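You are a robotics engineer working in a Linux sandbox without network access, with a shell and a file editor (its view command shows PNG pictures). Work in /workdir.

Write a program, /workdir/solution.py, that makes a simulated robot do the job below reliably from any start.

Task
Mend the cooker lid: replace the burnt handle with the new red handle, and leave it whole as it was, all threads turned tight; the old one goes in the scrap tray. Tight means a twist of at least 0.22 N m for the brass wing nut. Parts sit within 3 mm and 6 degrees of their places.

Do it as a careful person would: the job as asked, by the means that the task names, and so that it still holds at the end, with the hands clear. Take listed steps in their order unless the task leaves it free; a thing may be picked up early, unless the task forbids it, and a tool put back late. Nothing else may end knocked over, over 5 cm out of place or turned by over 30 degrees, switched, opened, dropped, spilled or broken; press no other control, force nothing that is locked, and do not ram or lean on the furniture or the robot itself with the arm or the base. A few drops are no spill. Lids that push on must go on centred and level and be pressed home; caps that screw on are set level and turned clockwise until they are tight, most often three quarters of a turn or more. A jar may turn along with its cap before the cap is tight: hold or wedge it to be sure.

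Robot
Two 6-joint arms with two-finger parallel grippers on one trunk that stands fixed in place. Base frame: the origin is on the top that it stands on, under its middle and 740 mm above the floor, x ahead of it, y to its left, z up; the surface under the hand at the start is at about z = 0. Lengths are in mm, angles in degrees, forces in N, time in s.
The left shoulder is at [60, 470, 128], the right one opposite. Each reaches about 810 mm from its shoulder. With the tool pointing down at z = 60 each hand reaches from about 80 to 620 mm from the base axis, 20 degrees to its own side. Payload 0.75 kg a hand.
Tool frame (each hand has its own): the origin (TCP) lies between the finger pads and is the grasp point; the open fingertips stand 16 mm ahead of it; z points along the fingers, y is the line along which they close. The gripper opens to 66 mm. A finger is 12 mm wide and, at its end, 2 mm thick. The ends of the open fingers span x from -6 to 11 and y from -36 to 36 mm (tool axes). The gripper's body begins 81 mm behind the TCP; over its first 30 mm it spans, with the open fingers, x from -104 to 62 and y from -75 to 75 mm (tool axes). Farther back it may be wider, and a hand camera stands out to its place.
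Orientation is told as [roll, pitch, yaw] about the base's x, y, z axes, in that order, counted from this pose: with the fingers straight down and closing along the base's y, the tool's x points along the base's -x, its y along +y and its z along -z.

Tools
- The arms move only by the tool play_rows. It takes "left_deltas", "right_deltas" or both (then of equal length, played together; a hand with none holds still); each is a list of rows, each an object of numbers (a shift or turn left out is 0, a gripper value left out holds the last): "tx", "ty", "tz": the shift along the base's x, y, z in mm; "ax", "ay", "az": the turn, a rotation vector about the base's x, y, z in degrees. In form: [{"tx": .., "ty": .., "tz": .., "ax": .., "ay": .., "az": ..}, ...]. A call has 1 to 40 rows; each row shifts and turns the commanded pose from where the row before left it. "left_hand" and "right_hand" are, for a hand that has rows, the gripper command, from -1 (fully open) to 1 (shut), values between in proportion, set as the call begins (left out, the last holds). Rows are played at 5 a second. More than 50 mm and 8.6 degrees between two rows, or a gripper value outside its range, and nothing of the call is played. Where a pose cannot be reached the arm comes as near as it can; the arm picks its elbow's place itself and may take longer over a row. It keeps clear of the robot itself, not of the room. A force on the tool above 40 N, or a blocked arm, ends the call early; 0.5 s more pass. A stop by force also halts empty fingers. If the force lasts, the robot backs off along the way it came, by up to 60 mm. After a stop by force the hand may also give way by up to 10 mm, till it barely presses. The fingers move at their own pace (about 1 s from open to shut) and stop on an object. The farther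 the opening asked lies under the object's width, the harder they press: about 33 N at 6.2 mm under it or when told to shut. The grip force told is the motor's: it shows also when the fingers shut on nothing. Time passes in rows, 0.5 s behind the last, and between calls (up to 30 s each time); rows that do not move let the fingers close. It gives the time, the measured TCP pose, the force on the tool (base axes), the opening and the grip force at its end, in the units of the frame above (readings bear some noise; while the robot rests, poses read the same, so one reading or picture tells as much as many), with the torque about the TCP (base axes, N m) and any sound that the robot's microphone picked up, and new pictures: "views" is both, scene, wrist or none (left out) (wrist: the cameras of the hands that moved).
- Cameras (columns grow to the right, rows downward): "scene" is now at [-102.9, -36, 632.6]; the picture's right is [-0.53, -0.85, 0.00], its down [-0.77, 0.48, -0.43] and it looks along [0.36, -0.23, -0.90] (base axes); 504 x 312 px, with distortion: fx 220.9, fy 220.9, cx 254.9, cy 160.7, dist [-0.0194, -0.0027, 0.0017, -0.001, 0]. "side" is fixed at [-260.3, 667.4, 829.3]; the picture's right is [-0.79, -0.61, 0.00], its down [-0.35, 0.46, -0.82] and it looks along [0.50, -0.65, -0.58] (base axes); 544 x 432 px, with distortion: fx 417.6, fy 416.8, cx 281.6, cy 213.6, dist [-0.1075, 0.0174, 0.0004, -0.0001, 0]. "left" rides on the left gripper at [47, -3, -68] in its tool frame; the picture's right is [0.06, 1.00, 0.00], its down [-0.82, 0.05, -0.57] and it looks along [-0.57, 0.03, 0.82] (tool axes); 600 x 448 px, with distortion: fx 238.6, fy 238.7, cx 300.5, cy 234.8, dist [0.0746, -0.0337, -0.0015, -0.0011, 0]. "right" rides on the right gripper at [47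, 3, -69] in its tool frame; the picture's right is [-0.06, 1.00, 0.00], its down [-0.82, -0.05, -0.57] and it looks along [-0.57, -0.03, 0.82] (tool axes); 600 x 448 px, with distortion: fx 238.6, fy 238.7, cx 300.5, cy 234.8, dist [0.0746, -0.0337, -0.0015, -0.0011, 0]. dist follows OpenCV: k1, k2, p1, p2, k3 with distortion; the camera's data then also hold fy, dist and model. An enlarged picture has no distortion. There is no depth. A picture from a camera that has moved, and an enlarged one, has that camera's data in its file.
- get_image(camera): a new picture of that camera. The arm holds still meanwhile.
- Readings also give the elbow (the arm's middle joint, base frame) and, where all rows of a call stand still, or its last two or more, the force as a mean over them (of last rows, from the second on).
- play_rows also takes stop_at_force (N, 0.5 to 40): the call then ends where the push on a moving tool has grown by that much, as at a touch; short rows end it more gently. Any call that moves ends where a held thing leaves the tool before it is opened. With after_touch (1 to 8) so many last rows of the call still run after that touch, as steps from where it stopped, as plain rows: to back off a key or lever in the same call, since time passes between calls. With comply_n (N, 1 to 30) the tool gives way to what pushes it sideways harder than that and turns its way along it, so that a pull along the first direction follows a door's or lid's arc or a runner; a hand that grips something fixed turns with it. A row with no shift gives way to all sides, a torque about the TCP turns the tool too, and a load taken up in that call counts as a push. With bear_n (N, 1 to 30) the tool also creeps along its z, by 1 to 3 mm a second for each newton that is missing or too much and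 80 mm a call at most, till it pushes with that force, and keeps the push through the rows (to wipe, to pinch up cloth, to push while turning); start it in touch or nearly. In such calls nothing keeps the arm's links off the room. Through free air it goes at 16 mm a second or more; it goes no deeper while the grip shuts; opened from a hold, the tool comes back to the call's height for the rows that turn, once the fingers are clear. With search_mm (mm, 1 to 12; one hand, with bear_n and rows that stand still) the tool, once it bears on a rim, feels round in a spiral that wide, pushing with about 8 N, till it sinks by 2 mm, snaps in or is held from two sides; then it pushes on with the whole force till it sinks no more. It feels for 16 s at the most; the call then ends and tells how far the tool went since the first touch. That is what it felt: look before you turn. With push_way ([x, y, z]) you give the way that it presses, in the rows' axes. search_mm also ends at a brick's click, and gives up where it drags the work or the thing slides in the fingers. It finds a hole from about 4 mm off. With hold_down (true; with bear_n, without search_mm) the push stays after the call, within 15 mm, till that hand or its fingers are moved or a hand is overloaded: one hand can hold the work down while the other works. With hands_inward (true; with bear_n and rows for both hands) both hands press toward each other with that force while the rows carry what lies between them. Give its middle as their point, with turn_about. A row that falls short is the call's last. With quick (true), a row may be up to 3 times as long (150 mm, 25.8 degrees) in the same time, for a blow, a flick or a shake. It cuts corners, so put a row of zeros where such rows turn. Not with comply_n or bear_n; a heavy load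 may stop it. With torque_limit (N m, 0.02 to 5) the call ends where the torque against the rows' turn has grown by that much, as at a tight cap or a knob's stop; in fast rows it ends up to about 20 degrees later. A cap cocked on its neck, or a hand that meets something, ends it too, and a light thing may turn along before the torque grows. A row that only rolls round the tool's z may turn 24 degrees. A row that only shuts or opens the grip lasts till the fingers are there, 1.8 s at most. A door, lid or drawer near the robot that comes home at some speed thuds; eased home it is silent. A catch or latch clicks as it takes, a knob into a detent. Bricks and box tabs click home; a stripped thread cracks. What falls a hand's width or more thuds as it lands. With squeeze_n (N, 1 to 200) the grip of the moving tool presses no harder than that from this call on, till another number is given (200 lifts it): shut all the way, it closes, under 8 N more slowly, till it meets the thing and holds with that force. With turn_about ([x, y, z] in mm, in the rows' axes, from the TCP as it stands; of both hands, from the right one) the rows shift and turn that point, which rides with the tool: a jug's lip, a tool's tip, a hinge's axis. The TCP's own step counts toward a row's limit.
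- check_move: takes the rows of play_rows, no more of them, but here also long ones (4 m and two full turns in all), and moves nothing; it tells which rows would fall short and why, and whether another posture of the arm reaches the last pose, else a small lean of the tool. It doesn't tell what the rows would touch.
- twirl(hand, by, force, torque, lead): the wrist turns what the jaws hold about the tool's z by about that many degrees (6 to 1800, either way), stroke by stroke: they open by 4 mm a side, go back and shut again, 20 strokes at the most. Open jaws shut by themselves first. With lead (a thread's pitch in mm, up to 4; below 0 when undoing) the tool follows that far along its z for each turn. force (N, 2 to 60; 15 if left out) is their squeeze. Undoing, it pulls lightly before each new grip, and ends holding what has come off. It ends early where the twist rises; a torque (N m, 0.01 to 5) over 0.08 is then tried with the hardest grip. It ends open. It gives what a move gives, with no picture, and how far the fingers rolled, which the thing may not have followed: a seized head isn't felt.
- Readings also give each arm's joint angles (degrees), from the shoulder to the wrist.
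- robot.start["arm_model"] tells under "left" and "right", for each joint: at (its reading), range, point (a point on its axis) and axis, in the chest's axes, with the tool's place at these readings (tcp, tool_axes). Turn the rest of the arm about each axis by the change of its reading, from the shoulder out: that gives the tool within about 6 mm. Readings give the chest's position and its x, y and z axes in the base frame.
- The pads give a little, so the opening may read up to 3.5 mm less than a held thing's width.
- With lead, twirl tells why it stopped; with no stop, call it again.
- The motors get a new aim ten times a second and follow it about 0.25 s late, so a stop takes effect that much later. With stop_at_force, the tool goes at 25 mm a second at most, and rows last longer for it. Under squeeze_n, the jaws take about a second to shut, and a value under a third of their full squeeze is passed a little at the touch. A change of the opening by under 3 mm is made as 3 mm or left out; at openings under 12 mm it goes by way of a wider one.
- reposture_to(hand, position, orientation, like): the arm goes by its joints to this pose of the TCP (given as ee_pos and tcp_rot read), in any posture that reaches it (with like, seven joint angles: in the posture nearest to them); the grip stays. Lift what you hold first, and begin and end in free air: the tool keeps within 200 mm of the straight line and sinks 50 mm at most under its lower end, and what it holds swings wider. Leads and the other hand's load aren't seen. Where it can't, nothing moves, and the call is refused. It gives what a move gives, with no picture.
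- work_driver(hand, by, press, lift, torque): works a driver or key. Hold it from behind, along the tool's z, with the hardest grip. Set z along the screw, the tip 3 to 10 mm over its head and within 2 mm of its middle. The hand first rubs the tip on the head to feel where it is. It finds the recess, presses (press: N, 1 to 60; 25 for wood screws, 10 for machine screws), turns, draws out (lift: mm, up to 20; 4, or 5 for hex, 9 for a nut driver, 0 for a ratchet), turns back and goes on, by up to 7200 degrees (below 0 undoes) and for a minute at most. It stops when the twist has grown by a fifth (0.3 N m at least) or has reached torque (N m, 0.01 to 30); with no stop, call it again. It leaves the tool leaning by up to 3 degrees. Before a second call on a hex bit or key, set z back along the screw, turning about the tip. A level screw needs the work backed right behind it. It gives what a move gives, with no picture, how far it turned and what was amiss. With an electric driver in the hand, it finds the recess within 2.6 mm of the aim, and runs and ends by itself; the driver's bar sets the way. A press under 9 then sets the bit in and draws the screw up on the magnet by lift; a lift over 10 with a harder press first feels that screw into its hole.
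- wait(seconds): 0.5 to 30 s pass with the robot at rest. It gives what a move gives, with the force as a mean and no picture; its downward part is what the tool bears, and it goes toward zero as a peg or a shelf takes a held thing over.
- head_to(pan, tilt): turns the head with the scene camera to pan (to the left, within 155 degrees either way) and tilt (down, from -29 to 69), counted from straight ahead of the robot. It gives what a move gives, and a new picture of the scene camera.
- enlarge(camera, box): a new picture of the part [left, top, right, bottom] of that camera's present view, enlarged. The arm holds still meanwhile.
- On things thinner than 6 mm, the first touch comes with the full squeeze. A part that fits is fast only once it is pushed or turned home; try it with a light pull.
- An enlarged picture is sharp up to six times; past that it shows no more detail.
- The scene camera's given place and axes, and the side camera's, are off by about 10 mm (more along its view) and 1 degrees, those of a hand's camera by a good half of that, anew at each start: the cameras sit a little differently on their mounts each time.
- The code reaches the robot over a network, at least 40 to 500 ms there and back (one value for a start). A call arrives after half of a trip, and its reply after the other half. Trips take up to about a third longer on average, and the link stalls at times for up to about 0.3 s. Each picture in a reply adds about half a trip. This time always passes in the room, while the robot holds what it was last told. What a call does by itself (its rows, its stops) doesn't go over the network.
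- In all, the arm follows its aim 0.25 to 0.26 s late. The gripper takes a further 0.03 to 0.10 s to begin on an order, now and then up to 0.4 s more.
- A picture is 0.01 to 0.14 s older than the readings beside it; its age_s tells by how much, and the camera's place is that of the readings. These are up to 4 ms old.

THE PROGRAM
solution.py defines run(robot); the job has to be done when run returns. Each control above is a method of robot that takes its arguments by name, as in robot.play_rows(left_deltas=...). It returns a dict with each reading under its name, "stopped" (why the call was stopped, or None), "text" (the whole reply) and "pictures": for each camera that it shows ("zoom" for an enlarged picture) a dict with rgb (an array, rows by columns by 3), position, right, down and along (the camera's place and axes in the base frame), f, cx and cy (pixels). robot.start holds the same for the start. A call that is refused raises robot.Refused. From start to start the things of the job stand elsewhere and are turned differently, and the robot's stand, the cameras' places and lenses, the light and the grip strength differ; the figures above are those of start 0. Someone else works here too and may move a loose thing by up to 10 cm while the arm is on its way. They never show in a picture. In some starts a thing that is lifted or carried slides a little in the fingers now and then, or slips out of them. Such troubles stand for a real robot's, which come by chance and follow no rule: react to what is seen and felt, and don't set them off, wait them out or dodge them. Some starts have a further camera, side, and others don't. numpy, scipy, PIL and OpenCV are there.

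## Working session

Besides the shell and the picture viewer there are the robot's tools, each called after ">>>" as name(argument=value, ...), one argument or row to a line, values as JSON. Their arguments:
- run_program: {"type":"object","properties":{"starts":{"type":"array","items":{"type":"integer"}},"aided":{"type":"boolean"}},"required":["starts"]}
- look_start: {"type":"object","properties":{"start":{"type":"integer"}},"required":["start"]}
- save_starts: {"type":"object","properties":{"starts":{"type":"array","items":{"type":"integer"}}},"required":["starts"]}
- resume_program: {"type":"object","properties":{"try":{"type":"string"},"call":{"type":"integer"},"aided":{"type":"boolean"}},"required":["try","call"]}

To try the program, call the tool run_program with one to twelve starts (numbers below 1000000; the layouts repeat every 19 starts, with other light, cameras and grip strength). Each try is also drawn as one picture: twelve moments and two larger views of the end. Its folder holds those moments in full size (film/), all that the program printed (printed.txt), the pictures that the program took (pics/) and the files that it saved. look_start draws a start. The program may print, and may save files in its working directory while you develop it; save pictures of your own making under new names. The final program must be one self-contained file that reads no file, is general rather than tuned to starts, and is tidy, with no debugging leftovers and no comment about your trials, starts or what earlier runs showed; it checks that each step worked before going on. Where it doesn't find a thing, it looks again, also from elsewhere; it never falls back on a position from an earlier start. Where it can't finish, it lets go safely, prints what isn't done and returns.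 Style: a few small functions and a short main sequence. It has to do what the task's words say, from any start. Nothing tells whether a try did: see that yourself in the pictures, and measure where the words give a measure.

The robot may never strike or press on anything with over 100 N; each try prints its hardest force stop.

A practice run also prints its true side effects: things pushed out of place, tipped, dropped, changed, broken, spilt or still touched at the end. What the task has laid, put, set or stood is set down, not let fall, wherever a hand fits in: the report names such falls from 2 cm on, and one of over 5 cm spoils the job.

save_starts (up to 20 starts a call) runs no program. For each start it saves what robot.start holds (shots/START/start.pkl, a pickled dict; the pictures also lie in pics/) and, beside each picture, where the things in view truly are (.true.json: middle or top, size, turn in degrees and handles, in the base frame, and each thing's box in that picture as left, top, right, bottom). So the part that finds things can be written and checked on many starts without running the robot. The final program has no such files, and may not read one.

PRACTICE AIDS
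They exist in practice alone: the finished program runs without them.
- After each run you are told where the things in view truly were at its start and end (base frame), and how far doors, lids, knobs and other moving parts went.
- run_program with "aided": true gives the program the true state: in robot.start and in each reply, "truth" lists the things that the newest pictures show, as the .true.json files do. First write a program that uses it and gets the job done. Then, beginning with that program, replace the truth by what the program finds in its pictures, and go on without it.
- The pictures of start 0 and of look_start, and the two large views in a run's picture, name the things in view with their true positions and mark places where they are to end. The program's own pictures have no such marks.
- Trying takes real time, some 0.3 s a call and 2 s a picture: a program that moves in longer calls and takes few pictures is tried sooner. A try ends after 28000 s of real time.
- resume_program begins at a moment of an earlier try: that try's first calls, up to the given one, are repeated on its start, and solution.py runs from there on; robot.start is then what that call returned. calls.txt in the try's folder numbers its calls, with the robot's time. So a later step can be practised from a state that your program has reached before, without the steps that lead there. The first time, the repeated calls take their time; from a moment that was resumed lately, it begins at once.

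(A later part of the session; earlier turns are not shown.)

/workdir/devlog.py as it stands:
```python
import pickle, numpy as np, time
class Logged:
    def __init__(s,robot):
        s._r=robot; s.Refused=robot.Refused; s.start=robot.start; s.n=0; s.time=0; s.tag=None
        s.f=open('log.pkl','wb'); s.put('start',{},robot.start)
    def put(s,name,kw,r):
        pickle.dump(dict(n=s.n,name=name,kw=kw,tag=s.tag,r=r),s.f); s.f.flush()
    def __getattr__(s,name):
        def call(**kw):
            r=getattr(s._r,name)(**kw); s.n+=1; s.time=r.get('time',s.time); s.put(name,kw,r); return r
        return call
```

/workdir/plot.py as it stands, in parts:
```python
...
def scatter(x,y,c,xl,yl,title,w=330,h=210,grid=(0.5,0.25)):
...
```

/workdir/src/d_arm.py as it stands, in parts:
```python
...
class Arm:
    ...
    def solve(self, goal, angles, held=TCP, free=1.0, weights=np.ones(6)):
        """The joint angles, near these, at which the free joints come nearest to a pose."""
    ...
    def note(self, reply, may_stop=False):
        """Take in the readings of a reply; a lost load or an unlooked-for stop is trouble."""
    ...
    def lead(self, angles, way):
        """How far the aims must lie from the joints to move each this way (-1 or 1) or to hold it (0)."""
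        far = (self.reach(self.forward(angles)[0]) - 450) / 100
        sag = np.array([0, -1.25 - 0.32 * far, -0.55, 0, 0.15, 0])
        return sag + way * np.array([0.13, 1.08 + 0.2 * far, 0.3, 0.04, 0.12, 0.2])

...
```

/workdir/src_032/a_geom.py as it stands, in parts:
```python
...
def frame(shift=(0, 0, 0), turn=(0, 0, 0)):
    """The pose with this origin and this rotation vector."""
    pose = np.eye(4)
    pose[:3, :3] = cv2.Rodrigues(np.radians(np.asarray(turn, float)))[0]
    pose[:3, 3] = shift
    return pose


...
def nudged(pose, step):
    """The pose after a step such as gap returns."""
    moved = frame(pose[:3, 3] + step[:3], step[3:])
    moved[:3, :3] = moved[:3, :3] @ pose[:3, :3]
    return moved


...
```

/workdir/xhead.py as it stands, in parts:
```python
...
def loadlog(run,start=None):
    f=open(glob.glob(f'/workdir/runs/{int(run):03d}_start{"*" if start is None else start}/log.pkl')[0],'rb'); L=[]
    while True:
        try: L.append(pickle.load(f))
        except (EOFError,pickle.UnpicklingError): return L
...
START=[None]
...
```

```bash
cd /workdir; grep -n "calibrated" runs/034_start*/dbg.txt | cut -c1-200; echo; grep "TROUBLE\|truth\|holes\|in hand red\|gripped red\|grip (" runs/034_start38/dbg.txt | cut -c1-200 | head -60
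```

```text
runs/034_start34/dbg.txt:5:#17 calibrated right [-5.43  1.41  7.48 -0.13  0.8   0.03] [[78, 117], [78, 117], [57, 61], [55, 65]]
runs/034_start35/dbg.txt:5:#17 calibrated left [ 4.79 -5.45 -8.25  0.15  0.48  0.17] [[78, 117], [80, 117], [77, 113], [66, 76]]
runs/034_start35/dbg.txt:76:#181 calibrated right [-1.33 -0.73  1.85 -0.65 -0.38 -0.04] [[77, 117], [78, 117], [55, 73], [63, 70]]
runs/034_start36/dbg.txt:5:#17 calibrated left [ 1.88  3.42  7.54 -0.53 -0.23 -0.62] [[78, 117], [78, 117], [56, 56], [67, 82]]
runs/034_start36/dbg.txt:144:#330 calibrated right [  2.09  -7.35 -12.96   0.14  -0.31   0.07] [[78, 117], [79, 117], [64, 117], [61, 70]]
runs/034_start37/dbg.txt:5:#17 calibrated left [ 7.79 -0.29 -7.93  0.07 -0.07 -0.43] [[79, 117], [78, 117], [69, 88], [73, 101]]
runs/034_start37/dbg.txt:147:#326 calibrated right [-0.81  3.04  4.34 -0.03 -0.2   0.73] [[64, 117], [78, 117], [55, 67], [65, 73]]
runs/034_start38/dbg.txt:5:#17 calibrated right [-4.73  2.64 -2.17  0.69 -0.29  0.52] [[78, 117], [72, 117], [63, 73], [60, 75]]
runs/034_start39/dbg.txt:5:#17 calibrated right [-3.19  2.09  8.05 -0.3  -0.62 -0.16] [[78, 117], [77, 117], [56, 60], [60, 68]]
runs/034_start40/dbg.txt:5:#17 calibrated left [-0.46 -5.94  7.79  0.22  0.05 -0.17] [[79, 117], [77, 115], [68, 77], [54, 56]]
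runs/034_start40/dbg.txt:148:#324 calibrated right [ 9.65 -0.26 -1.49 -0.12 -0.46 -0.02] [[79, 117], [79, 117], [47, 92], [68, 79]]
runs/034_start41/dbg.txt:6:#19 calibrated left [-4.69 -3.05  0.93 -0.43  0.04 -0.34] [[78, 117], [76, 117], [65, 73], [49, 67]]
runs/034_start41/dbg.txt:82:#186 calibrated right [-2.66  3.39  3.23 -0.77 -0.24  0.69] [[78, 117], [78, 117], [51, 63], [67, 76]]
runs/034_start42/dbg.txt:5:#17 calibrated left [-1.86  0.51  0.2  -0.75  0.15 -0.24] [[78, 117], [79, 117], [62, 68], [67, 81]]
runs/034_start42/dbg.txt:144:#329 calibrated right [ 7.54  2.89 -0.3  -0.05 -0.51 -0.13] [[78, 117], [78, 117], [65, 77], [71, 89]]
runs/034_start43/dbg.txt:5:#17 calibrated left [-4.43 -1.03  4.47  0.48 -0.13 -0.57] [[79, 117], [78, 117], [62, 67], [59, 67]]
runs/034_start43/dbg.txt:77:#182 calibrated right [-1.61 -0.15  7.33  0.46 -0.51  0.24] [[78, 117], [73, 117], [51, 70], [58, 62]]
runs/034_start44/dbg.txt:5:#17 calibrated left [ 3.79  0.75  3.29 -0.03 -0.02  0.02] [[78, 117], [78, 117], [63, 70], [66, 78]]
runs/034_start44/dbg.txt:146:#356 calibrated right [-6.37 -2.65 -1.05  0.03  0.62 -0.07] [[70, 117], [78, 117], [48, 78], [59, 64]]
runs/034_start45/dbg.txt:5:#17 calibrated left [ 7.94 -3.36 -6.19 -0.16 -0.19 -0.03] [[78, 117], [78, 117], [71, 101], [69, 88]]
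runs/034_start45/dbg.txt:147:#315 calibrated right [-1.91  4.71  2.2   0.05  0.03  0.76] [[54, 117], [78, 117], [46, 65], [68, 78]]

#334 grip (75, 0) 0.0
#373 grip (75, 0) 0.0
#387 gripped red handle 0.0 width 29.2 [ 0.31  0.04 -1.23 -0.6  -0.48  1.29]
#389 TROUBLE the red handle has slipped out of the fingers
#390 truth [([58.0, -153.0, 8.0], -44.0, 0), ([171.0, -146.0, 24.0], 146.0, 0), ([326.0, -145.0, 24.0], 39.0, 0), ([331.0, -405.0, 12.0], -79.0, 0), ([331.0, -407.0, 15.0], -81.0, 0)]
#400 grip (75, 0) 0.0
#414 gripped red handle -0.0 width 29.2 [-0.3  -0.18  1.17 -0.26  0.15  1.02]
#418 in hand red handle 0 29.2 [-0.06  0.37  0.32 -0.03  0.01 -0.55] [[77, 79], [48, 48], [52, 54], [35, 48]]
#426 in hand red handle 0 29.2 [-0.1  -0.01  0.18  0.1  -0.1  -0.06] [[77, 78], [48, 48], [53, 55], [47, 48]]
#452 in hand red handle 0 29.2 [ 0.   -0.01  0.02 -0.05 -0.14 -0.06] [[77, 78], [48, 48], [54, 55], [47, 48]]
#452 holes [ 0.11 -2.83 23.95 60.04 -0.18 24.79]
#456 in hand red handle 0 29.2 [ 0.   -0.01 -0.01 -0.02 -0.03 -0.01] [[77, 78], [48, 48], [53, 55], [47, 48]]
#483 in hand red handle 0 29.2 [ 0.03  0.01  0.    0.06 -0.25 -0.02] [[77, 78], [48, 48], [54, 55], [47, 48]]
#483 holes [ 0.   -5.64 23.84 59.89 -2.   23.98]
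#487 in hand red handle 0 29.2 [ 0.06 -0.   -0.1  -0.07 -0.11 -0.02] [[77, 78], [48, 48], [52, 54], [44, 48]]
#514 in hand red handle 0 29.2 [-0.04 -0.01  0.06 -0.03 -0.05 -0.04] [[77, 78], [48, 48], [54, 54], [46, 48]]
#514 holes [ 0.58 -1.39 22.34 60.48  1.88 23.41]
#518 in hand red handle 0 29.2 [ 0.05  0.   -0.08 -0.05  0.02  0.  ] [[77, 78], [48, 48], [52, 54], [44, 48]]
#540 in hand red handle 0 29.2 [ 0.01 -0.02  0.05 -0.05 -0.39 -0.01] [[77, 78], [48, 48], [54, 54], [44, 48]]
#540 holes [-1.42 -2.98 24.01 58.47  0.54 23.73]
#544 in hand red handle 0 29.2 [ 0.03  0.01 -0.01  0.02 -0.04  0.  ] [[77, 78], [48, 48], [52, 54], [43, 48]]
#564 in hand red handle 0 29.2 [ 0.32 -0.   -0.14 -0.05 -1.93  0.07] [[77, 78], [48, 48], [53, 54], [41, 48]]
#564 holes [ 1.72 -2.01 24.1  61.68  0.3  23.76]
#568 in hand red handle 0 29.2 [-0.04 -0.01  0.05 -0.02 -0.02 -0.01] [[77, 78], [48, 48], [52, 54], [42, 48]]
#589 in hand red handle 0 29.2 [ 0.09  0.01 -0.05 -0.   -0.63 -0.05] [[77, 78], [48, 48], [52, 54], [37, 48]]
#589 holes [-1.73 -4.78 24.06 58.2  -1.92 24.39]
#593 in hand red handle 0 29.2 [ 0.    0.    0.04  0.05 -0.04 -0.01] [[77, 78], [48, 48], [54, 54], [40, 48]]
#620 in hand red handle 0 29.2 [-0.04 -0.01  0.   -0.02  0.02 -0.04] [[77, 78], [48, 48], [54, 54], [43, 48]]
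#620 holes [-0.82 -1.28 22.6  59.08  2.01 23.43]
#624 in hand red handle 0 29.2 [ 0.   -0.   -0.01 -0.02 -0.   -0.  ] [[77, 78], [48, 48], [54, 54], [41, 48]]
#645 in hand red handle 0 29.2 [ 0.28  0.01 -0.1  -0.02 -1.86  0.03] [[77, 78], [48, 48], [54, 54], [43, 48]]
#645 holes [ 1.58 -4.17 23.83 61.49 -0.9  23.47]
#649 in hand red handle 0 29.2 [-0.   -0.   -0.01  0.04 -0.05 -0.01] [[79, 79], [48, 48], [52, 54], [40, 48]]
#665 in hand red handle 0 29.2 [-0.03  0.    0.01  0.   -0.08 -0.01] [[78, 79], [48, 48], [53, 54], [40, 48]]
#665 holes [ 1.22 -1.76 22.99 61.09  2.14 23.28]
#666 TROUBLE the red handle does not go onto the studs
#667 truth [([252.0, -153.0, 87.0], -89.0, 1), ([171.0, -146.0, 24.0], 146.0, 0), ([326.0, -145.0, 24.0], 39.0, 0), ([331.0, -405.0, 12.0], -79.0, 0), ([331.0, -407.0, 15.0], -81.0, 0)]
#679 in hand red handle 0 29.2 [-0.34  0.    2.19 -0.1  -0.62 -0.1 ] [[78, 78], [48, 48], [53, 53], [44, 48]]
#706 in hand red handle 0 29.2 [-0.07  0.01  0.06  0.15 -0.1   0.03] [[78, 78], [48, 48], [53, 54], [44, 48]]
#706 holes [ 0.5  -1.68 23.03 60.44  1.06 23.91]
#710 in hand red handle 0 29.2 [ 0.01 -0.   -0.01 -0.04 -0.   -0.  ] [[78, 78], [48, 48], [52, 54], [44, 48]]
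#727 in hand red handle 0 29.2 [ 0.    0.   -0.01  0.01 -0.14  0.01] [[78, 78], [48, 48], [52, 54], [45, 48]]
#727 holes [ 0.45 -2.67 23.94 60.42 -0.88 24.41]
#731 in hand red handle 0 29.2 [ 0.05 -0.   -0.02 -0.07 -0.04 -0.01] [[78, 78], [48, 48], [52, 54], [46, 48]]
#746 in hand red handle 0 29.2 [-0.01  0.03  0.01  0.15 -0.03  0.02] [[77, 77], [48, 48], [52, 54], [45, 48]]
#746 holes [-0.14 -1.43 22.77 59.78  1.43 23.41]
#750 in hand red handle 0 29.2 [-0.01 -0.01 -0.01 -0.02  0.   -0.  ] [[77, 77], [48, 48], [52, 54], [45, 48]]
#776 in hand red handle 0 29.2 [ 0.03 -0.01  0.   -0.05 -0.26 -0.  ] [[77, 77], [48, 48], [53, 54], [45, 48]]
#776 holes [-1.99 -2.6  23.74 57.96 -0.28 23.51]
#780 in hand red handle 0 29.2 [ 0.01 -0.01 -0.02 -0.07 -0.01 -0.01] [[78, 78], [48, 48], [52, 54], [44, 48]]
#801 in hand red handle 0 29.2 [ 0.37  0.01 -0.07  0.09 -1.48  0.05] [[76, 76], [46, 48], [52, 54], [40, 48]]
#801 holes [ 1.78 -1.57 23.7  61.72  1.12 23.9 ]
#805 in hand red handle 0 29.2 [-0.17 -0.    0.01  0.06  0.    0.  ] [[76, 76], [47, 48], [53, 53], [42, 48]]
#832 in hand red handle 0 29.2 [-0.01  0.02 -0.02  0.06 -0.1   0.01] [[76, 76], [46, 48], [52, 53], [43, 48]]
#832 holes [-1.15 -3.95 23.82 58.79 -1.28 23.42]
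#836 in hand red handle 0 29.2 [ 0.01 -0.02 -0.03 -0.12 -0.02 -0.03] [[76, 76], [46, 48], [52, 53], [42, 48]]
#850 in hand red handle 0 29.2 [ 0.03  0.02 -0.01  0.1  -0.05  0.01] [[76, 76], [46, 48], [52, 53], [41, 48]]
#850 holes [-1.29 -0.69 22.53 58.6   2.72 23.28]
#854 in hand red handle 0 29.2 [-0.   -0.    0.01 -0.03 -0.02 -0.01] [[76, 76], [46, 48], [52, 53], [41, 48]]
#882 in hand red handle 0 29.2 [ 0.48  0.   -0.08  0.01 -1.92 -0.  ] [[77, 77], [48, 48], [52, 53], [38, 48]]
```

```bash
cd /workdir; cat t10.py; python3 t10.py 34 34 right 132 143; echo; python3 t10.py 34 34 right 660 675
```

```text
import sys
exec(open('/workdir/xhead.py').read())
# t10.py RUN START side first last
L=loadlog(sys.argv[1],sys.argv[2]); side=sys.argv[3]; a,b=int(sys.argv[4]),int(sys.argv[5])
class R: start=L[0]['r']
arm=Arm(R,side); prev=None
for e in L:
    if not a<=e['n']<=b or f'{side}_ee_pos' not in e['r']: continue
    arm.note(e['r']); r=e['r']; rows=e['kw'].get(side+'_deltas')
    tot=np.sum([[x.get(k,0) for k in('tx','ty','tz','ax','ay','az')] for x in rows],0) if rows else np.zeros(6)
    J=arm.forward(arm.angles)[1]
    print(e['n'],e['name'][:5],len(rows or []),'cmd',tot[:3],np.linalg.solve(J,tot),'\n      got',np.array(r[side+'_ee_pos'])-(prev[1] if prev else 0),arm.angles-(prev[0] if prev else 0),'F',r[side+'_wrist_force'],r[side+'_gripper_width'])
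    prev=arm.angles.copy(),np.array(r[side+'_ee_pos'])
132 play_ 24 cmd [0.03 0.09 0.  ] [   1.01   -0.71    1.18   -2.73   -1.36 -179.4 ] 
      got [350.1 -25.7  94. ] [ 55.92  38.12  58.35   2.54  83.45 -49.15] F [0.7, 2.8, 0.4] 12.8
133 play_ 2 cmd [ 1.23  1.77 -0.01] [-0.   -0.03  0.06 -0.   -0.69  0.  ] 
      got [ 0.1 -0.5 -2.5] [-0.04  0.01  0.47  0.   -0.45 -0.66] F [2.0, 3.1, 0.0] 45.8
134 play_ 24 cmd [-0.03 -0.09 -0.  ] [ -2.19  -0.38   0.87   5.79  -0.79 178.33] 
      got [-0.4  0.2  7.4] [ -0.1    0.05  -1.5    0.39   1.73 180.73] F [-1.9, -2.7, -1.2] 45.8
135 wait 0 cmd [0. 0. 0.] [-0. -0. -0.  0. -0. -0.] 
      got [0.1 0.1 0.1] [-0.    0.02 -0.06  0.    0.03  0.2 ] F [-1.5, -2.5, -0.6] 45.8
138 play_ 2 cmd [  0.04  -3.26 -15.3 ] [-0.03  1.9  -0.44 -0.45  0.9   2.12] 
      got [ -0.3  -2.4 -10. ] [ 0.03  1.2  -0.22 -0.4   0.67  2.18] F [-3.4, -5.1, 0.1] 45.8
139 play_ 2 cmd [ 1.6   1.21 28.9 ] [ 0.   -3.19  0.09 -0.2  -0.13 -0.21] 
      got [1.9 0.  6.1] [-0.07 -0.41 -0.45 -0.27  0.29 -0.02] F [0.6, -0.2, -2.2] 45.8
140 play_ 2 cmd [-1.39  0.13 -9.38] [ 0.    1.37 -0.62  0.34  0.69 -0.28] 
      got [-0.6  0.7  1.9] [ 0.02 -0.04 -0.28  0.21  0.26  0.  ] F [-1.9, -2.5, -1.4] 45.8
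141 play_ 2 cmd [ -0.18  -0.4  -13.27] [-0.    1.68 -0.43 -0.02  0.33 -0.06] 
      got [-0.4 -0.2 -3.1] [ 0.01  0.45 -0.2   0.05  0.26 -0.39] F [-3.4, -4.8, -1.1] 45.8
142 play_ 5 cmd [ 0.19  0.28 12.01] [ 0.   -1.22 -0.14 -0.    0.22  0.01] 
      got [0.6 0.5 6.2] [-0.08 -0.07 -1.06  0.14  1.   -0.04] F [-3.4, -4.0, -4.2] 2.7

660 play_ 24 cmd [ 0.09 -0.04 -0.  ] [ -3.15   1.96  -3.32   8.38   3.63 177.75] 
      got [349.7 -27.2  86.7] [56.19 38.7  58.7   1.67 83.33 50.14] F [-0.9, -3.5, -6.5] 12.0
661 play_ 2 cmd [ 0.82 -0.54  0.33] [ 0.    0.29 -0.58 -0.29  0.62 -0.  ] 
      got [0.  0.6 5.2] [ 0.04 -0.04 -0.94 -0.    0.97  0.16] F [-1.5, -2.0, -1.8] 46.0
662 play_ 24 cmd [-0.09  0.04  0.  ] [   4.94    6.36  -11.83  -13.08   12.41 -172.88] 
      got [-22.2   4.4 -10.6] [   1.24   -0.09    2.34    2.75   -0.4  -177.73] F [-17.9, -8.0, 4.0] 45.4
663 wait 0 cmd [0. 0. 0.] [-0. -0. -0.  0. -0. -0.] 
      got [-0.2 -0.2  0. ] [-0.01 -0.1   0.18  0.04 -0.12 -0.52] F [-14.3, -5.9, 4.2] 45.1
666 play_ 5 cmd [ 9.13 -0.51 17.57] [ -0.13  -1.06  -1.7   -1.99   1.01 -19.4 ] 
      got [-6.8  2.8  1.7] [  0.2   -0.16   0.06   1.57   0.33 -18.14] F [-28.5, -14.1, -1.7] 44.9
667 play_ 3 cmd [0.01 0.01 1.94] [ 0.   -0.24  0.05 -0.01 -0.02  0.01] 
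      got [-0.7  0.8  0.9] [ 0.09 -0.1   0.    0.07 -0.08 -1.51] F [-25.8, -12.7, -9.7] 47.2
668 play_ 3 cmd [0. 0. 0.] [-0. -0. -0.  0. -0. -0.] 
      got [0.  0.3 0.4] [ 0.01 -0.07  0.05  0.03 -0.12 -0.  ] F [-25.8, -8.3, -5.8] 47.5
669 play_ 3 cmd [ -0.11  -0.16 -11.58] [-0.02  1.43 -0.28  0.06  0.09 -0.04] 
      got [0. 0. 0.] [ 0.02 -0.07  0.12 -0.05 -0.14  0.01] F [-22.8, -7.1, 0.2] 47.5
670 play_ 3 cmd [ -0.26  -0.38 -11.82] [-0.02  1.4  -0.18  0.06  0.04 -0.04] 
      got [-0.1  0.1 -0.4] [-0.02 -0.02  0.12  0.09 -0.15 -0.04] F [-26.4, -10.9, 6.1] 47.5
671 play_ 3 cmd [-0.02 -0.03 -0.62] [-0.    0.07 -0.01  0.    0.   -0.  ] 
      got [0.  0.1 0. ] [ 0.01  0.02 -0.04  0.    0.02  0.01] F [-30.1, -17.4, 0.2] 47.7
672 play_ 3 cmd [-0.01 -0.02 -0.42] [-0.    0.05 -0.    0.    0.   -0.  ] 
      got [0. 0. 0.] [0. 0. 0. 0. 0. 0.] F [-30.7, -18.4, -0.6] 47.7
673 play_ 3 cmd [-0.01 -0.02 -0.42] [-0.    0.05 -0.    0.    0.   -0.  ] 
      got [0. 0. 0.] [0. 0. 0. 0. 0. 0.] F [-30.1, -16.0, 2.5] 47.7
674 play_ 5 cmd [-31.96   9.66   3.9 ] [ 2.14 -1.18  1.64  3.64  0.76  2.85] 
      got [ 6.7 -1.4 -2.7] [-0.82 -0.04  0.59  0.33 -1.32 -0.36] F [3.9, 5.1, 0.6] 0.0
```

```bash
cd /workdir; cat > t14.py <<'E'
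import sys
exec(open('/workdir/xhead.py').read())
# t14.py RUN START side first last : aim - angles
def track(run,start,side):
    L=loadlog(run,start)
    class R: start=L[0]['r']
    arm=Arm(R,side); cmd=None; out=[]
    for e in L[1:]:
        r=e['r']
        if f'{side}_ee_pos' not in r: continue
        arm.note(r,True); rows=e['kw'].get(side+'_deltas')
        if e['name']=='reposture_to' and e['kw']['hand']==side:
            cmd=frame(e['kw']['position']); cmd[:3,:3]=Rotation.from_euler('xyz',e['kw']['orientation'],degrees=True).as_matrix(); cmd=cmd@DOWN
        if cmd is None: continue
        for x in rows or []: cmd=nudged(cmd,np.array([x.get(k,0) for k in('tx','ty','tz','ax','ay','az')]))
        if r['stopped']: cmd=None; continue
        aim=arm.solve(cmd,arm.angles)
        if rows or e['name']!='play_rows': out.append(dict(n=e['n'],name=e['name'],rows=len(rows or []),aim=aim,angles=arm.angles.copy(),raw=np.array(r[side+'_joint angles']),F=r[side+'_wrist_force'],width=r[side+'_gripper_width'],pos=np.array(r[side+'_ee_pos']),hand=e['kw'].get(side+'_hand')))
    return out
if __name__=='__main__':
    a,b=int(sys.argv[4]),int(sys.argv[5]); prev=None
    for o in track(*sys.argv[1:4]):
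        if a<=o['n']<=b: print(o['n'],o['name'][:4],o['rows'],'daim',(o['aim']-prev['aim'])[:5],'dq',(o['angles']-prev['angles'])[:5],'lead',(o['aim']-o['angles'])[:5],'j2 %.1f'%o['raw'][2],'Fz',o['F'][2],o['width'])
        prev=o
E
python3 t14.py 34 34 right 104 160
```

```text
#0 stopped stopped in row 24 (right hand): the torque grew by the amount asked; the commanded pose is now the measured one
#0 stopped stopped in row 24 (right hand): the torque grew by the amount asked; the commanded pose is now the measured one
104 play 5 daim [ 0.   -0.05  0.   -0.   -0.  ] dq [-0.02  0.   -0.01  0.   -0.  ] lead [-0.06 -1.11 -0.59 -0.04  0.05] j2 0.0 Fz 0.1 12.6
105 play 24 daim [ 0.  0. -0. -0.  0.] dq [ 0.11  0.04 -0.16 -0.13 -0.02] lead [-0.18 -1.14 -0.42  0.09  0.07] j2 0.0 Fz -0.8 12.6
106 play 2 daim [-0. -0.  0.  0. -0.] dq [-0.05 -0.09  0.13  0.08 -0.1 ] lead [-0.13 -1.05 -0.55  0.01  0.17] j2 0.0 Fz -0.3 45.8
107 play 24 daim [-0. -0.  0.  0. -0.] dq [-0.04  0.04 -0.22  0.12  0.37] lead [-0.09 -1.09 -0.32 -0.1  -0.21] j2 0.0 Fz -0.6 45.8
108 wait 0 daim [ 0. -0.  0. -0. -0.] dq [ 0.04 -0.04  0.02 -0.06 -0.07] lead [-0.12 -1.06 -0.35 -0.04 -0.14] j2 0.0 Fz -1.0 45.8
111 play 2 daim [ 0.    1.48 -0.   -0.2   0.2 ] dq [-0.02  0.95 -0.16 -0.06  0.29] lead [-0.1  -0.53 -0.18 -0.18 -0.22] j2 0.0 Fz 0.0 45.8
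112 play 2 daim [ 0.   -3.05  0.   -0.04 -0.18] dq [-0.   -0.88  0.01 -0.3  -0.06] lead [-0.1  -2.7  -0.19  0.08 -0.34] j2 0.0 Fz -0.4 45.8
113 play 2 daim [-0.    2.78  0.    0.35  0.14] dq [-0.16  0.32  0.22  0.54 -0.2 ] lead [ 0.07 -0.24 -0.41 -0.12 -0.  ] j2 0.0 Fz 2.1 45.8
114 play 5 daim [ 0.   -1.24 -0.   -0.04  0.  ] dq [ 0.    0.07 -0.11 -0.01  0.18] lead [ 0.06 -1.55 -0.3  -0.14 -0.18] j2 0.0 Fz -0.2 12.8
115 play 24 daim [-0. -0.  0.  0. -0.] dq [ 0.24 -0.31  0.45 -0.14 -0.95] lead [-0.18 -1.24 -0.76 -0.    0.77] j2 0.0 Fz 2.6 12.8
116 play 2 daim [ 0.    0.   -0.   -0.   -0.22] dq [-0.03  0.01 -0.02 -0.01  0.16] lead [-0.15 -1.25 -0.74  0.01  0.39] j2 0.0 Fz -0.9 45.8
117 play 24 daim [-0. -0.  0.  0. -0.] dq [-0.02 -0.07 -0.47 -0.03  0.82] lead [-0.13 -1.18 -0.27  0.04 -0.44] j2 0.0 Fz 0.3 45.8
118 wait 0 daim [ 0. -0.  0. -0. -0.] dq [-0.03  0.03 -0.03  0.08 -0.07] lead [-0.1  -1.21 -0.24 -0.04 -0.37] j2 0.0 Fz 0.9 45.8
121 play 5 daim [ 0.   -0.    0.   -0.    0.12] dq [-0.06 -0.02  0.06  0.08 -0.11] lead [-0.04 -1.19 -0.29 -0.11 -0.14] j2 0.0 Fz 0.7 12.6
122 play 24 daim [ 0.  0. -0. -0.  0.] dq [ 0.14 -0.21  0.29 -0.41 -0.26] lead [-0.19 -0.98 -0.58  0.29  0.12] j2 0.0 Fz 3.3 12.6
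123 play 2 daim [-0.   -0.13  0.    0.   -0.  ] dq [-0.01  0.08  0.11  0.23 -0.36] lead [-0.17 -1.19 -0.69  0.07  0.48] j2 0.0 Fz 0.5 45.8
124 play 24 daim [-0.  0. -0.  0.  0.] dq [-0.07 -0.02 -0.6   0.24  1.06] lead [-0.1  -1.16 -0.09 -0.18 -0.59] j2 0.0 Fz -0.4 45.8
125 wait 0 daim [ 0.  0. -0. -0.  0.] dq [-0.01  0.   -0.02  0.    0.01] lead [-0.09 -1.17 -0.06 -0.18 -0.6 ] j2 0.0 Fz 0.1 45.8
128 play 2 daim [-0.    1.64 -0.09 -0.26  0.07] dq [-0.15  0.68  0.16 -0.04 -0.28] lead [ 0.06 -0.2  -0.31 -0.4  -0.25] j2 0.0 Fz 2.0 45.8
129 play 2 daim [ 0.   -2.84  0.    0.3  -0.05] dq [-0.02 -0.01 -0.34  0.14  0.49] lead [ 0.08 -3.03  0.02 -0.24 -0.79] j2 0.0 Fz -2.1 45.8
130 play 2 daim [-0.    1.23 -0.17  0.14  0.2 ] dq [ 0.09 -0.05 -0.06 -0.07  0.04] lead [-0.01 -1.75 -0.09 -0.03 -0.63] j2 0.0 Fz 1.4 45.8
131 play 5 daim [-0.    0.   -0.06 -0.04  0.38] dq [-0.17 -0.03 -0.18  0.06  0.29] lead [ 0.17 -1.72  0.03 -0.13 -0.54] j2 0.0 Fz -0.6 12.8
132 play 24 daim [ 0.  0. -0. -0.  0.] dq [ 0.44 -0.65  1.05 -0.39 -1.79] lead [-0.27 -1.07 -1.02  0.26  1.25] j2 0.0 Fz 0.4 12.8
133 play 2 daim [-0.   -0.03  0.07  0.   -0.7 ] dq [-0.04  0.01  0.47  0.   -0.45] lead [-0.23 -1.11 -1.42  0.26  1.  ] j2 0.0 Fz 0.0 45.8
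134 play 24 daim [-0.  0. -0.  0.  0.] dq [-0.1   0.05 -1.5   0.39  1.73] lead [-0.13 -1.17  0.08 -0.13 -0.74] j2 0.0 Fz -1.2 45.8
135 wait 0 daim [ 0.  0. -0. -0.  0.] dq [-0.    0.02 -0.06  0.    0.03] lead [-0.13 -1.19  0.15 -0.13 -0.77] j2 0.0 Fz -0.6 45.8
138 play 2 daim [ 0.    1.81 -0.3  -0.54  0.86] dq [ 0.03  1.2  -0.22 -0.4   0.67] lead [-0.16 -0.59  0.07 -0.28 -0.57] j2 0.0 Fz 0.1 45.8
139 play 2 daim [ 0.   -2.99 -0.22 -0.18 -0.01] dq [-0.07 -0.41 -0.45 -0.27  0.29] lead [-0.09 -3.17  0.3  -0.19 -0.87] j2 0.0 Fz -2.2 45.8
140 play 2 daim [-0.    1.27 -0.45  0.35  0.62] dq [ 0.02 -0.04 -0.28  0.21  0.26] lead [-0.11 -1.86  0.13 -0.06 -0.51] j2 0.0 Fz -1.4 45.8
141 play 2 daim [-0.    1.59 -0.28 -0.02  0.27] dq [ 0.01  0.45 -0.2   0.05  0.26] lead [-0.11 -0.72  0.05 -0.13 -0.5 ] j2 0.0 Fz -1.1 45.8
142 play 5 daim [ 0.   -1.19 -0.2  -0.    0.25] dq [-0.08 -0.07 -1.06  0.14  1.  ] lead [-0.04 -1.83  0.91 -0.27 -1.25] j2 0.0 Fz -4.2 2.7
144 play 2 daim [-0.   -0.   -1.06  0.    1.  ] dq [ 0.05 -0.01 -0.01 -0.29  0.29] lead [-0.09 -1.83 -0.14  0.02 -0.54] j2 0.0 Fz -2.3 46.2
145 play 3 daim [-0.   -1.4  -7.13  0.01  7.38] dq [-0.11 -0.02 -7.63  0.29  7.65] lead [ 0.02 -3.21  0.36 -0.26 -0.81] j2 0.0 Fz -0.5 46.2
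146 play 40 daim [  2.67 -44.3   59.29  -0.1  -49.25] dq [  2.99 -45.76  59.77  -1.44 -50.07] lead [-0.29 -1.75 -0.12  1.09  0.02] j2 0.0 Fz 1.2 46.2
147 play 2 daim [ 0.06 -1.1   1.49 -0.   -1.24] dq [ 0.   -1.14  1.41  0.09 -1.04] lead [-0.23 -1.71 -0.04  0.99 -0.18] j2 0.0 Fz 1.9 46.2
148 play 2 daim [-0.65  2.88 -0.79  0.74  0.43] dq [-0.3   1.16 -0.06  0.86  0.14] lead [-0.58  0.01 -0.77  0.87  0.12] j2 0.0 Fz -1.9 46.2
149 wait 0 daim [-0.  0. -0.  0.  0.] dq [-0.02  0.03 -0.05  0.02  0.02] lead [-0.56 -0.02 -0.72  0.85  0.09] j2 0.0 Fz -0.7 46.2
151 play 37 daim [ -2.51  43.78 -57.65  -0.05  47.68] dq [ -2.95  44.42 -58.24   0.92  48.34] lead [-0.12 -0.66 -0.12 -0.12 -0.57] j2 0.0 Fz -2.3 46.2
152 play 2 daim [ 0.67 -3.02  3.14 -0.64 -2.71] dq [ 0.37 -0.93  2.88 -0.53 -2.73] lead [ 0.18 -2.75  0.13 -0.22 -0.55] j2 0.0 Fz 0.8 46.2
153 wait 0 daim [ 0.  0. -0. -0.  0.] dq [ 0.02 -0.03  0.02  0.    0.01] lead [ 0.16 -2.72  0.11 -0.22 -0.56] j2 0.0 Fz -0.2 46.2
156 play 2 daim [-0.33  3.2  -3.12  0.07  2.65] dq [-0.06  0.92 -2.62 -0.    2.49] lead [-0.11 -0.44 -0.38 -0.15 -0.4 ] j2 0.0 Fz -1.4 46.2
157 play 2 daim [ 0.12 -2.71  2.92  0.07 -2.48] dq [-0.01  0.07  1.2   0.   -1.44] lead [ 0.02 -3.22  1.33 -0.08 -1.45] j2 0.0 Fz 1.3 46.2
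158 wait 0 daim [-0. -0.  0.  0. -0.] dq [-0.   -0.1   0.26 -0.   -0.16] lead [ 0.02 -3.12  1.07 -0.08 -1.29] j2 0.0 Fz 0.9 46.2
```

```bash
cd /workdir; cat > t15.py <<'E'
exec(open('/workdir/xhead.py').read())
L=loadlog(34,34)
for n in (133,134,142,157,662):
    e=L[n]; print(n,e['r']['text'][:900].replace('\n',' | ')); print()
E
python3 t15.py; cat v.py; python3 v.py 34 34 3 420 136 137 657 664 665 
```

```text
133 time: 238.7 | left_ee_pos: [299.6, 520.2, 226.8] | left_tcp_rot: [-0.1, 0.7, 0.1] | left_wrist_force: [0.2, 0.0, -0.4] | left_torque: [-0.03, 0.02, 0.01] | left_gripper_width: 65.9 | left_grasp_force: 0.0 | left_joint angles: [-11.7, -21.1, 0.0, 111.7, -0.1, 90.2, -11.7] | left_elbow: [8.0, 458.8, 428.9] | right_ee_pos: [350.2, -26.2, 91.5] | right_tcp_rot: [1.6, -2.0, 105.3] | right_wrist_force: [2.0, 3.1, 0.0] | right_torque: [-0.02, 0.05, 0.0] | right_gripper_width: 45.8 | right_grasp_force: 0.2 | right_joint angles: [55.9, 38.2, 0.0, 58.7, 2.5, 83.1, -49.8] | right_elbow: [190.0, -278.0, 327.1] | right joints allow a turn about the tool's z of: [220.0, -120.0] | chest position: [0.1, -0.0, 128.0] | chest axes: [[1.0, 0.0, 0.0], [0.0, 1.0, 0.0], [0.0, 0.0, 1.0]] | head pan, tilt: [-10.0, 60.0]

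134 time: 244.2 | left_ee_pos: [299.6, 520.2, 226.8] | left_tcp_rot: [-0.1, 0.7, 0.1] | left_wrist_force: [0.4, 0.4, 1.2] | left_torque: [0.0, 0.0, 0.01] | left_gripper_width: 65.9 | left_grasp_force: 0.0 | left_joint angles: [-11.7, -21.1, 0.0, 111.7, -0.1, 90.2, -11.7] | left_elbow: [8.0, 458.8, 428.9] | right_ee_pos: [349.8, -26.0, 98.9] | right_tcp_rot: [-2.1, 2.0, -75.5] | right_wrist_force: [-1.9, -2.7, -1.2] | right_torque: [0.06, 0.02, -0.02] | right_gripper_width: 45.8 | right_grasp_force: 0.1 | right_joint angles: [55.8, 38.2, 0.0, 57.3, 2.9, 84.8, 130.9] | right_elbow: [191.1, -277.9, 327.1] | right joints allow a turn about the tool's z of: [40.0, -300.0] | chest position: [0.1, -0.0, 128.0] | chest axes: [[1.0, 0.0, 0.0], [0.0, 1.0, 0.0], [0.0, 0.0, 1.0]] | head pan, tilt: [-10.0, 60.0]

142 time: 252.0 | left_ee_pos: [299.6, 520.2, 226.8] | left_tcp_rot: [-0.1, 0.7, 0.0] | left_wrist_force: [-0.7, 0.3, 0.3] | left_mean force: [-0.01, 0.07, -0.13] | left_torque: [0.03, 0.0, 0.03] | left_gripper_width: 65.9 | left_grasp_force: 0.1 | left_joint angles: [-11.7, -21.1, 0.0, 111.7, -0.1, 90.2, -11.7] | left_elbow: [8.0, 458.8, 428.9] | right_ee_pos: [351.1, -27.3, 100.1] | right_tcp_rot: [-3.0, 0.8, -77.4] | right_wrist_force: [-3.4, -4.0, -4.2] | right_mean force: [-3.08, -4.01, -2.2] | right_torque: [0.1, -0.15, -0.02] | right_gripper_width: 2.7 | right_grasp_force: 32.6 | right_joint angles: [55.7, 39.3, 0.0, 55.0, 2.6, 87.3, 132.9] | right_elbow: [193.0, -274.9, 321.9] | right joints allow a turn about the tool's z of: [40.0, -300.0] | chest position: [0.1, -0.0, 128.0] | chest axes: [[1.0, 0.0, 0.0], [0.0, 1.0, 0.0], [0.0, 0.0, 1.0]] | head pan, tilt: [-10.0, 60.0]

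157 time: 280.2 | left_ee_pos: [299.6, 520.2, 226.8] | left_tcp_rot: [-0.1, 0.7, 0.0] | left_wrist_force: [0.3, 0.2, 0.0] | left_torque: [0.0, 0.01, -0.02] | left_gripper_width: 65.9 | left_grasp_force: 0.1 | left_joint angles: [-11.7, -21.1, 0.0, 111.7, -0.1, 90.2, -11.7] | left_elbow: [8.0, 458.8, 428.9] | right_ee_pos: [351.4, -27.8, 129.3] | right_tcp_rot: [-2.3, 1.3, -79.3] | right_wrist_force: [3.4, 6.2, 1.3] | right_torque: [-0.12, 0.04, 0.0] | right_gripper_width: 46.2 | right_grasp_force: 0.0 | right_joint angles: [55.7, 38.1, 0.0, 51.7, 2.6, 90.9, 134.9] | right_elbow: [191.1, -278.9, 327.9] | right joints allow a turn about the tool's z of: [40.0, -310.0] | chest position: [0.1, -0.0, 128.0] | chest axes: [[1.0, 0.0, 0.0], [0.0, 1.0, 0.0], [0.0, 0.0, 1.0]] | head pan, tilt: [-10.0, 60.0]

662 time: 1059.3 | left_ee_pos: [299.6, 520.2, 226.8] | left_tcp_rot: [-0.1, 0.7, 0.0] | left_wrist_force: [0.0, 0.2, 0.4] | left_torque: [0.02, 0.05, -0.04] | left_gripper_width: 65.9 | left_grasp_force: 0.1 | left_joint angles: [-11.7, -21.1, 0.0, 111.7, -0.1, 90.2, -11.7] | left_elbow: [8.0, 458.8, 428.9] | right_ee_pos: [327.5, -22.2, 81.3] | right_tcp_rot: [-0.6, -5.1, -175.7] | right_wrist_force: [-17.9, -8.0, 4.0] | right_torque: [-0.14, 0.15, -0.68] | right_gripper_width: 45.4 | right_grasp_force: 6.0 | right_joint angles: [57.5, 38.5, 0.0, 60.1, 4.4, 83.8, -127.5] | right_elbow: [186.2, -272.9, 326.1] | right joints allow a turn about the tool's z of: [300.0, -40.0] | chest position: [0.1, -0.0, 128.0] | chest axes: [[1.0, 0.0, 0.0], [0.0, 1.0, 0.0], [0.0, 0.0, 1.0]] | head pan, tilt: [-10.0, 60.0]

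import sys
exec(open('/workdir/xhead.py').read())
# v.py RUN START COLS WIDTH calls...
L=loadlog(sys.argv[1],sys.argv[2]); ims=[];lab=[]
for e in L:
    if str(e['n']) in sys.argv[5:]:
        for c,p in e['r'].get('pictures',{}).items(): ims.append((255*(p['rgb']/255)**0.8).astype(np.uint8)); lab.append(f"{e['n']} {c}")
montage(ims,int(sys.argv[3]),int(sys.argv[4]),labels=lab)
```

View /workdir/pics/m.png

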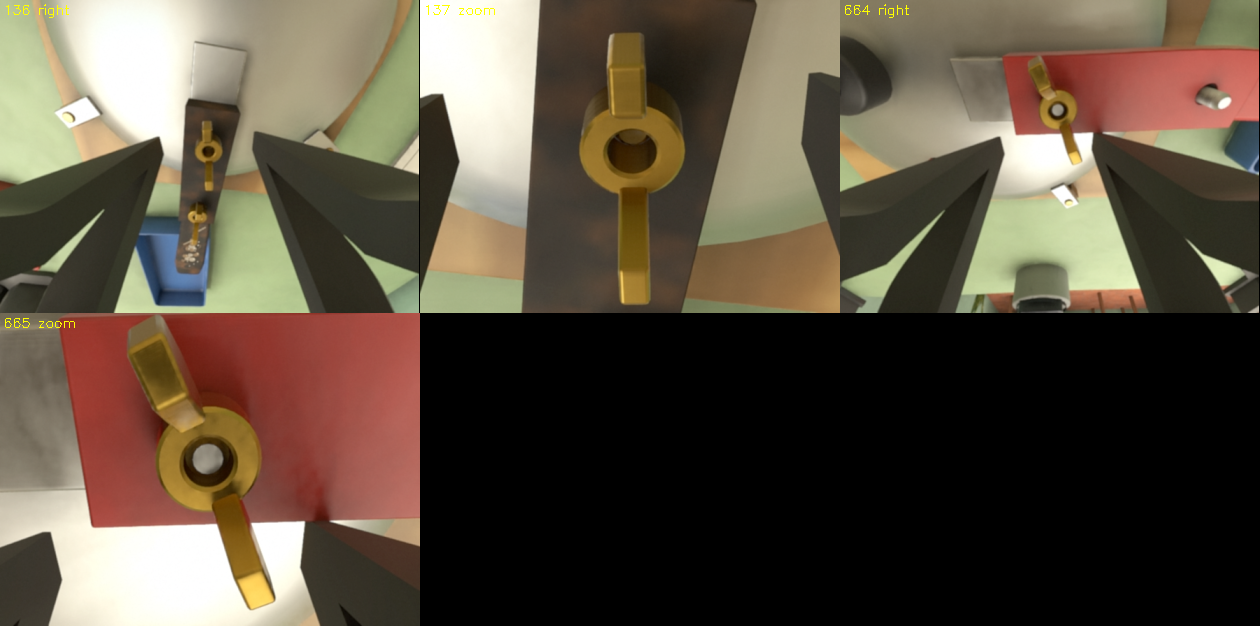

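```bash
cd /workdir; cat > t16.py <<'E'
from t14 import *
import sys
T=track(sys.argv[1],sys.argv[2],sys.argv[3]); a,b=int(sys.argv[4]),int(sys.argv[5])
for o in T:
    if a<=o['n']<=b: print(o['n'],o['name'][:4],o['rows'],'raw',o['raw'][[0,1,3,4,5,6]],'solved-raw',(o['angles']-o['raw'][[0,1,3,4,5,6]]),'aim-raw',(o['aim']-o['raw'][[0,1,3,4,5,6]])[:5])
E
python3 t16.py 34 34 right 121 145 | grep -v stopped
```

```text
121 play 5 raw [ 55.7  38.4  57.9   2.7  84.3 130.7] solved-raw [-0.01 -0.07  0.04  0.07 -0.05  0.01] aim-raw [-0.05 -1.26 -0.25 -0.04 -0.2 ]
122 play 24 raw [ 55.8  38.2  58.1   2.4  84.1 -49.2] solved-raw [ 0.03 -0.08  0.13 -0.04 -0.11  0.1 ] aim-raw [-0.15 -1.06 -0.45  0.26  0.  ]
123 play 2 raw [ 55.8  38.2  58.4   2.6  83.6 -49.8] solved-raw [ 0.02  0.   -0.06 -0.01  0.03  0.04] aim-raw [-0.15 -1.19 -0.75  0.06  0.5 ]
124 play 24 raw [ 55.7  38.2  57.7   2.8  84.8 130.5] solved-raw [ 0.05 -0.02  0.04  0.03 -0.11 -0.02] aim-raw [-0.05 -1.19 -0.05 -0.14 -0.7 ]
125 wait 0 raw [ 55.7  38.2  57.7   2.8  84.8 130.6] solved-raw [ 0.04 -0.02  0.01  0.03 -0.1   0.07] aim-raw [-0.05 -1.19 -0.05 -0.14 -0.7 ]
128 play 2 raw [ 55.6  38.9  57.8   2.8  84.5 130.8] solved-raw [-0.01 -0.04  0.08 -0.   -0.08  0.01] aim-raw [ 0.05 -0.25 -0.24 -0.4  -0.33]
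129 play 2 raw [ 55.6  38.9  57.5   2.9  84.9 131.1] solved-raw [-0.03 -0.06  0.04  0.04  0.01 -0.01] aim-raw [ 0.05 -3.09  0.06 -0.2  -0.78]
130 play 2 raw [ 55.7  38.8  57.4   2.8  85.  131. ] solved-raw [-0.05 -0.01  0.08  0.07 -0.05 -0.01] aim-raw [-0.05 -1.76 -0.01  0.04 -0.68]
131 play 5 raw [ 55.5  38.8  57.1   2.9  85.4 130.7] solved-raw [-0.02 -0.04  0.2   0.03 -0.16  0.02] aim-raw [ 0.15 -1.76  0.23 -0.1  -0.7 ]
132 play 24 raw [ 55.9  38.2  58.2   2.5  83.6 -49.2] solved-raw [ 0.02 -0.08  0.15  0.04 -0.15  0.05] aim-raw [-0.25 -1.16 -0.87  0.3   1.1 ]
133 play 2 raw [ 55.9  38.2  58.7   2.5  83.1 -49.8] solved-raw [-0.02 -0.08  0.12  0.04 -0.09 -0.01] aim-raw [-0.25 -1.19 -1.3   0.3   0.9 ]
134 play 24 raw [ 55.8  38.2  57.3   2.9  84.8 130.9] solved-raw [-0.02 -0.02  0.02  0.03 -0.06  0.02] aim-raw [-0.15 -1.19  0.1  -0.1  -0.8 ]
135 wait 0 raw [ 55.8  38.2  57.3   2.9  84.8 131.1] solved-raw [-0.02 -0.   -0.04  0.03 -0.03  0.02] aim-raw [-0.15 -1.19  0.1  -0.1  -0.8 ]
138 play 2 raw [ 55.8  39.4  57.    2.6  85.5 133.3] solved-raw [ 0.    0.    0.04 -0.06 -0.07 -0.  ] aim-raw [-0.15 -0.59  0.11 -0.34 -0.63]
139 play 2 raw [ 55.7  39.1  56.5   2.3  85.8 133.3] solved-raw [ 0.04 -0.11  0.08 -0.04 -0.07 -0.02] aim-raw [-0.05 -3.28  0.39 -0.23 -0.94]
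140 play 2 raw [ 55.7  39.   56.3   2.5  86.  133.3] solved-raw [ 0.05 -0.05 -0.   -0.02 -0.01 -0.02] aim-raw [-0.05 -1.91  0.13 -0.08 -0.52]
141 play 2 raw [ 55.8  39.4  56.1   2.5  86.2 132.9] solved-raw [-0.04 -0.    0.    0.02  0.05 -0.01] aim-raw [-0.15 -0.72  0.05 -0.1  -0.45]
142 play 5 raw [ 55.7  39.3  55.    2.6  87.3 132.9] solved-raw [-0.02  0.03  0.04  0.07 -0.05 -0.06] aim-raw [-0.05 -1.81  0.95 -0.2  -1.3 ]
144 play 2 raw [ 55.7  39.3  55.    2.4  87.6 132.9] solved-raw [ 0.03  0.02  0.03 -0.03 -0.06  0.03] aim-raw [-0.05 -1.81 -0.11 -0.   -0.6 ]
145 play 3 raw [ 55.6  39.3  47.3   2.6  95.2 133.1] solved-raw [ 0.02  0.01  0.1   0.06 -0.01  0.05] aim-raw [ 0.05 -3.2   0.46 -0.2  -0.82]
```

```bash
cd /workdir; sed -i "s/F=r\[side+'_wrist_force'\],/F=r[side+'_wrist_force'],tau=arm.forward(arm.angles)[1].T@np.r_[np.array(r[side+'_wrist_force'])*0.0573,r[side+'_torque']],/" t14.py; cat > t17.py <<'E'
from t14 import *
import sys
import matplotlib; matplotlib.use('Agg'); import matplotlib.pyplot as plt
cases=[(34,34,'right'),(34,38,'right'),(31,31,'right')]
fig,ax=plt.subplots(len(cases),4,figsize=(16,10))
for k,c in enumerate(cases):
    T=track(*c); lead=np.array([o['aim']-o['angles'] for o in T]); tau=np.array([o['tau'] for o in T]); n=[o['n'] for o in T]
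    for i,j in enumerate((1,2,4)):
        ax[k,i].scatter(lead[:,j],tau[:,j],c=n,s=8); ax[k,i].set_title(f'{c} joint {j}'); ax[k,i].set_xlim(*( (-4.5,1.5) if j==1 else (-2.5,2))); ax[k,i].grid()
        ax[k,i].set_ylim(*{1:(-5,5),2:(-3,3),4:(-1.5,1.5)}[j])
    ax[k,3].plot(n,lead[:,2],'.-',lw=.5); ax[k,3].plot(n,lead[:,4],'.-',lw=.5); ax[k,3].set_ylim(-2.5,2.5); ax[k,3].grid()
plt.tight_layout(); plt.savefig('pics/p.png',dpi=80)
E
python3 t17.py | grep -v stopped
```

```text
Traceback (most recent call last):
  File "/workdir/t17.py", line 3, in <module>
    import matplotlib; matplotlib.use('Agg'); import matplotlib.pyplot as plt
    ^^^^^^^^^^^^^^^^^
ModuleNotFoundError: No module named 'matplotlib'
```

```bash
cd /workdir; cat plot.py
```

```text
import numpy as np, cv2
def scatter(x,y,c,xl,yl,title,w=330,h=210,grid=(0.5,0.25)):
    im=np.full((h,w,3),255,np.uint8)
    X=lambda v:int((v-xl[0])/(xl[1]-xl[0])*(w-1)); Y=lambda v:int((yl[1]-v)/(yl[1]-yl[0])*(h-1))
    for g in np.arange(np.ceil(xl[0]/grid[0])*grid[0],xl[1],grid[0]): cv2.line(im,(X(g),0),(X(g),h),(120,)*3 if abs(g)<1e-6 else (225,)*3,1)
    for g in np.arange(np.ceil(yl[0]/grid[1])*grid[1],yl[1],grid[1]): cv2.line(im,(0,Y(g)),(w,Y(g)),(120,)*3 if abs(g)<1e-6 else (225,)*3,1)
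    col=cv2.applyColorMap(np.uint8(np.clip(c,0,1)*255)[:,None],cv2.COLORMAP_JET)[:,0]
    for a,b,k in zip(x,y,col): cv2.circle(im,(X(np.clip(a,*xl)),Y(np.clip(b,*yl))),2,tuple(int(v) for v in k),-1)
    cv2.putText(im,title,(4,13),0,0.45,(0,0,0),1); cv2.rectangle(im,(0,0),(w-1,h-1),(0,0,0),1)
    return im
```

```bash
cd /workdir; cat > t17.py <<'E'
from t14 import *
from plot import scatter
cases=[(34,34,'right'),(34,38,'right'),(31,31,'right')]
rows=[]
for k,c in enumerate(cases):
    T=track(*c); lead=np.array([o['aim']-o['angles'] for o in T]); tau=np.array([o['tau'] for o in T]); n=np.array([o['n'] for o in T])
    ims=[scatter(lead[:,j],tau[:,j],n/n.max(),(-4.5,1.5) if j==1 else (-2.5,2),{1:(-5,5),2:(-3,3),4:(-1.5,1.5)}[j],f'{c} j{j}',h=260,grid=(0.5,1)) for j in (1,2,4)]
    ims.append(scatter(n,lead[:,2],n*0,(0,n.max()),(-2.5,2),'elbow lead by call',h=260,grid=(100,0.5)))
    rows.append(np.hstack(ims))
cv2.imwrite('pics/p.png',np.vstack(rows))
E
python3 t17.py | grep -v stopped
```

```text
(no output)
```

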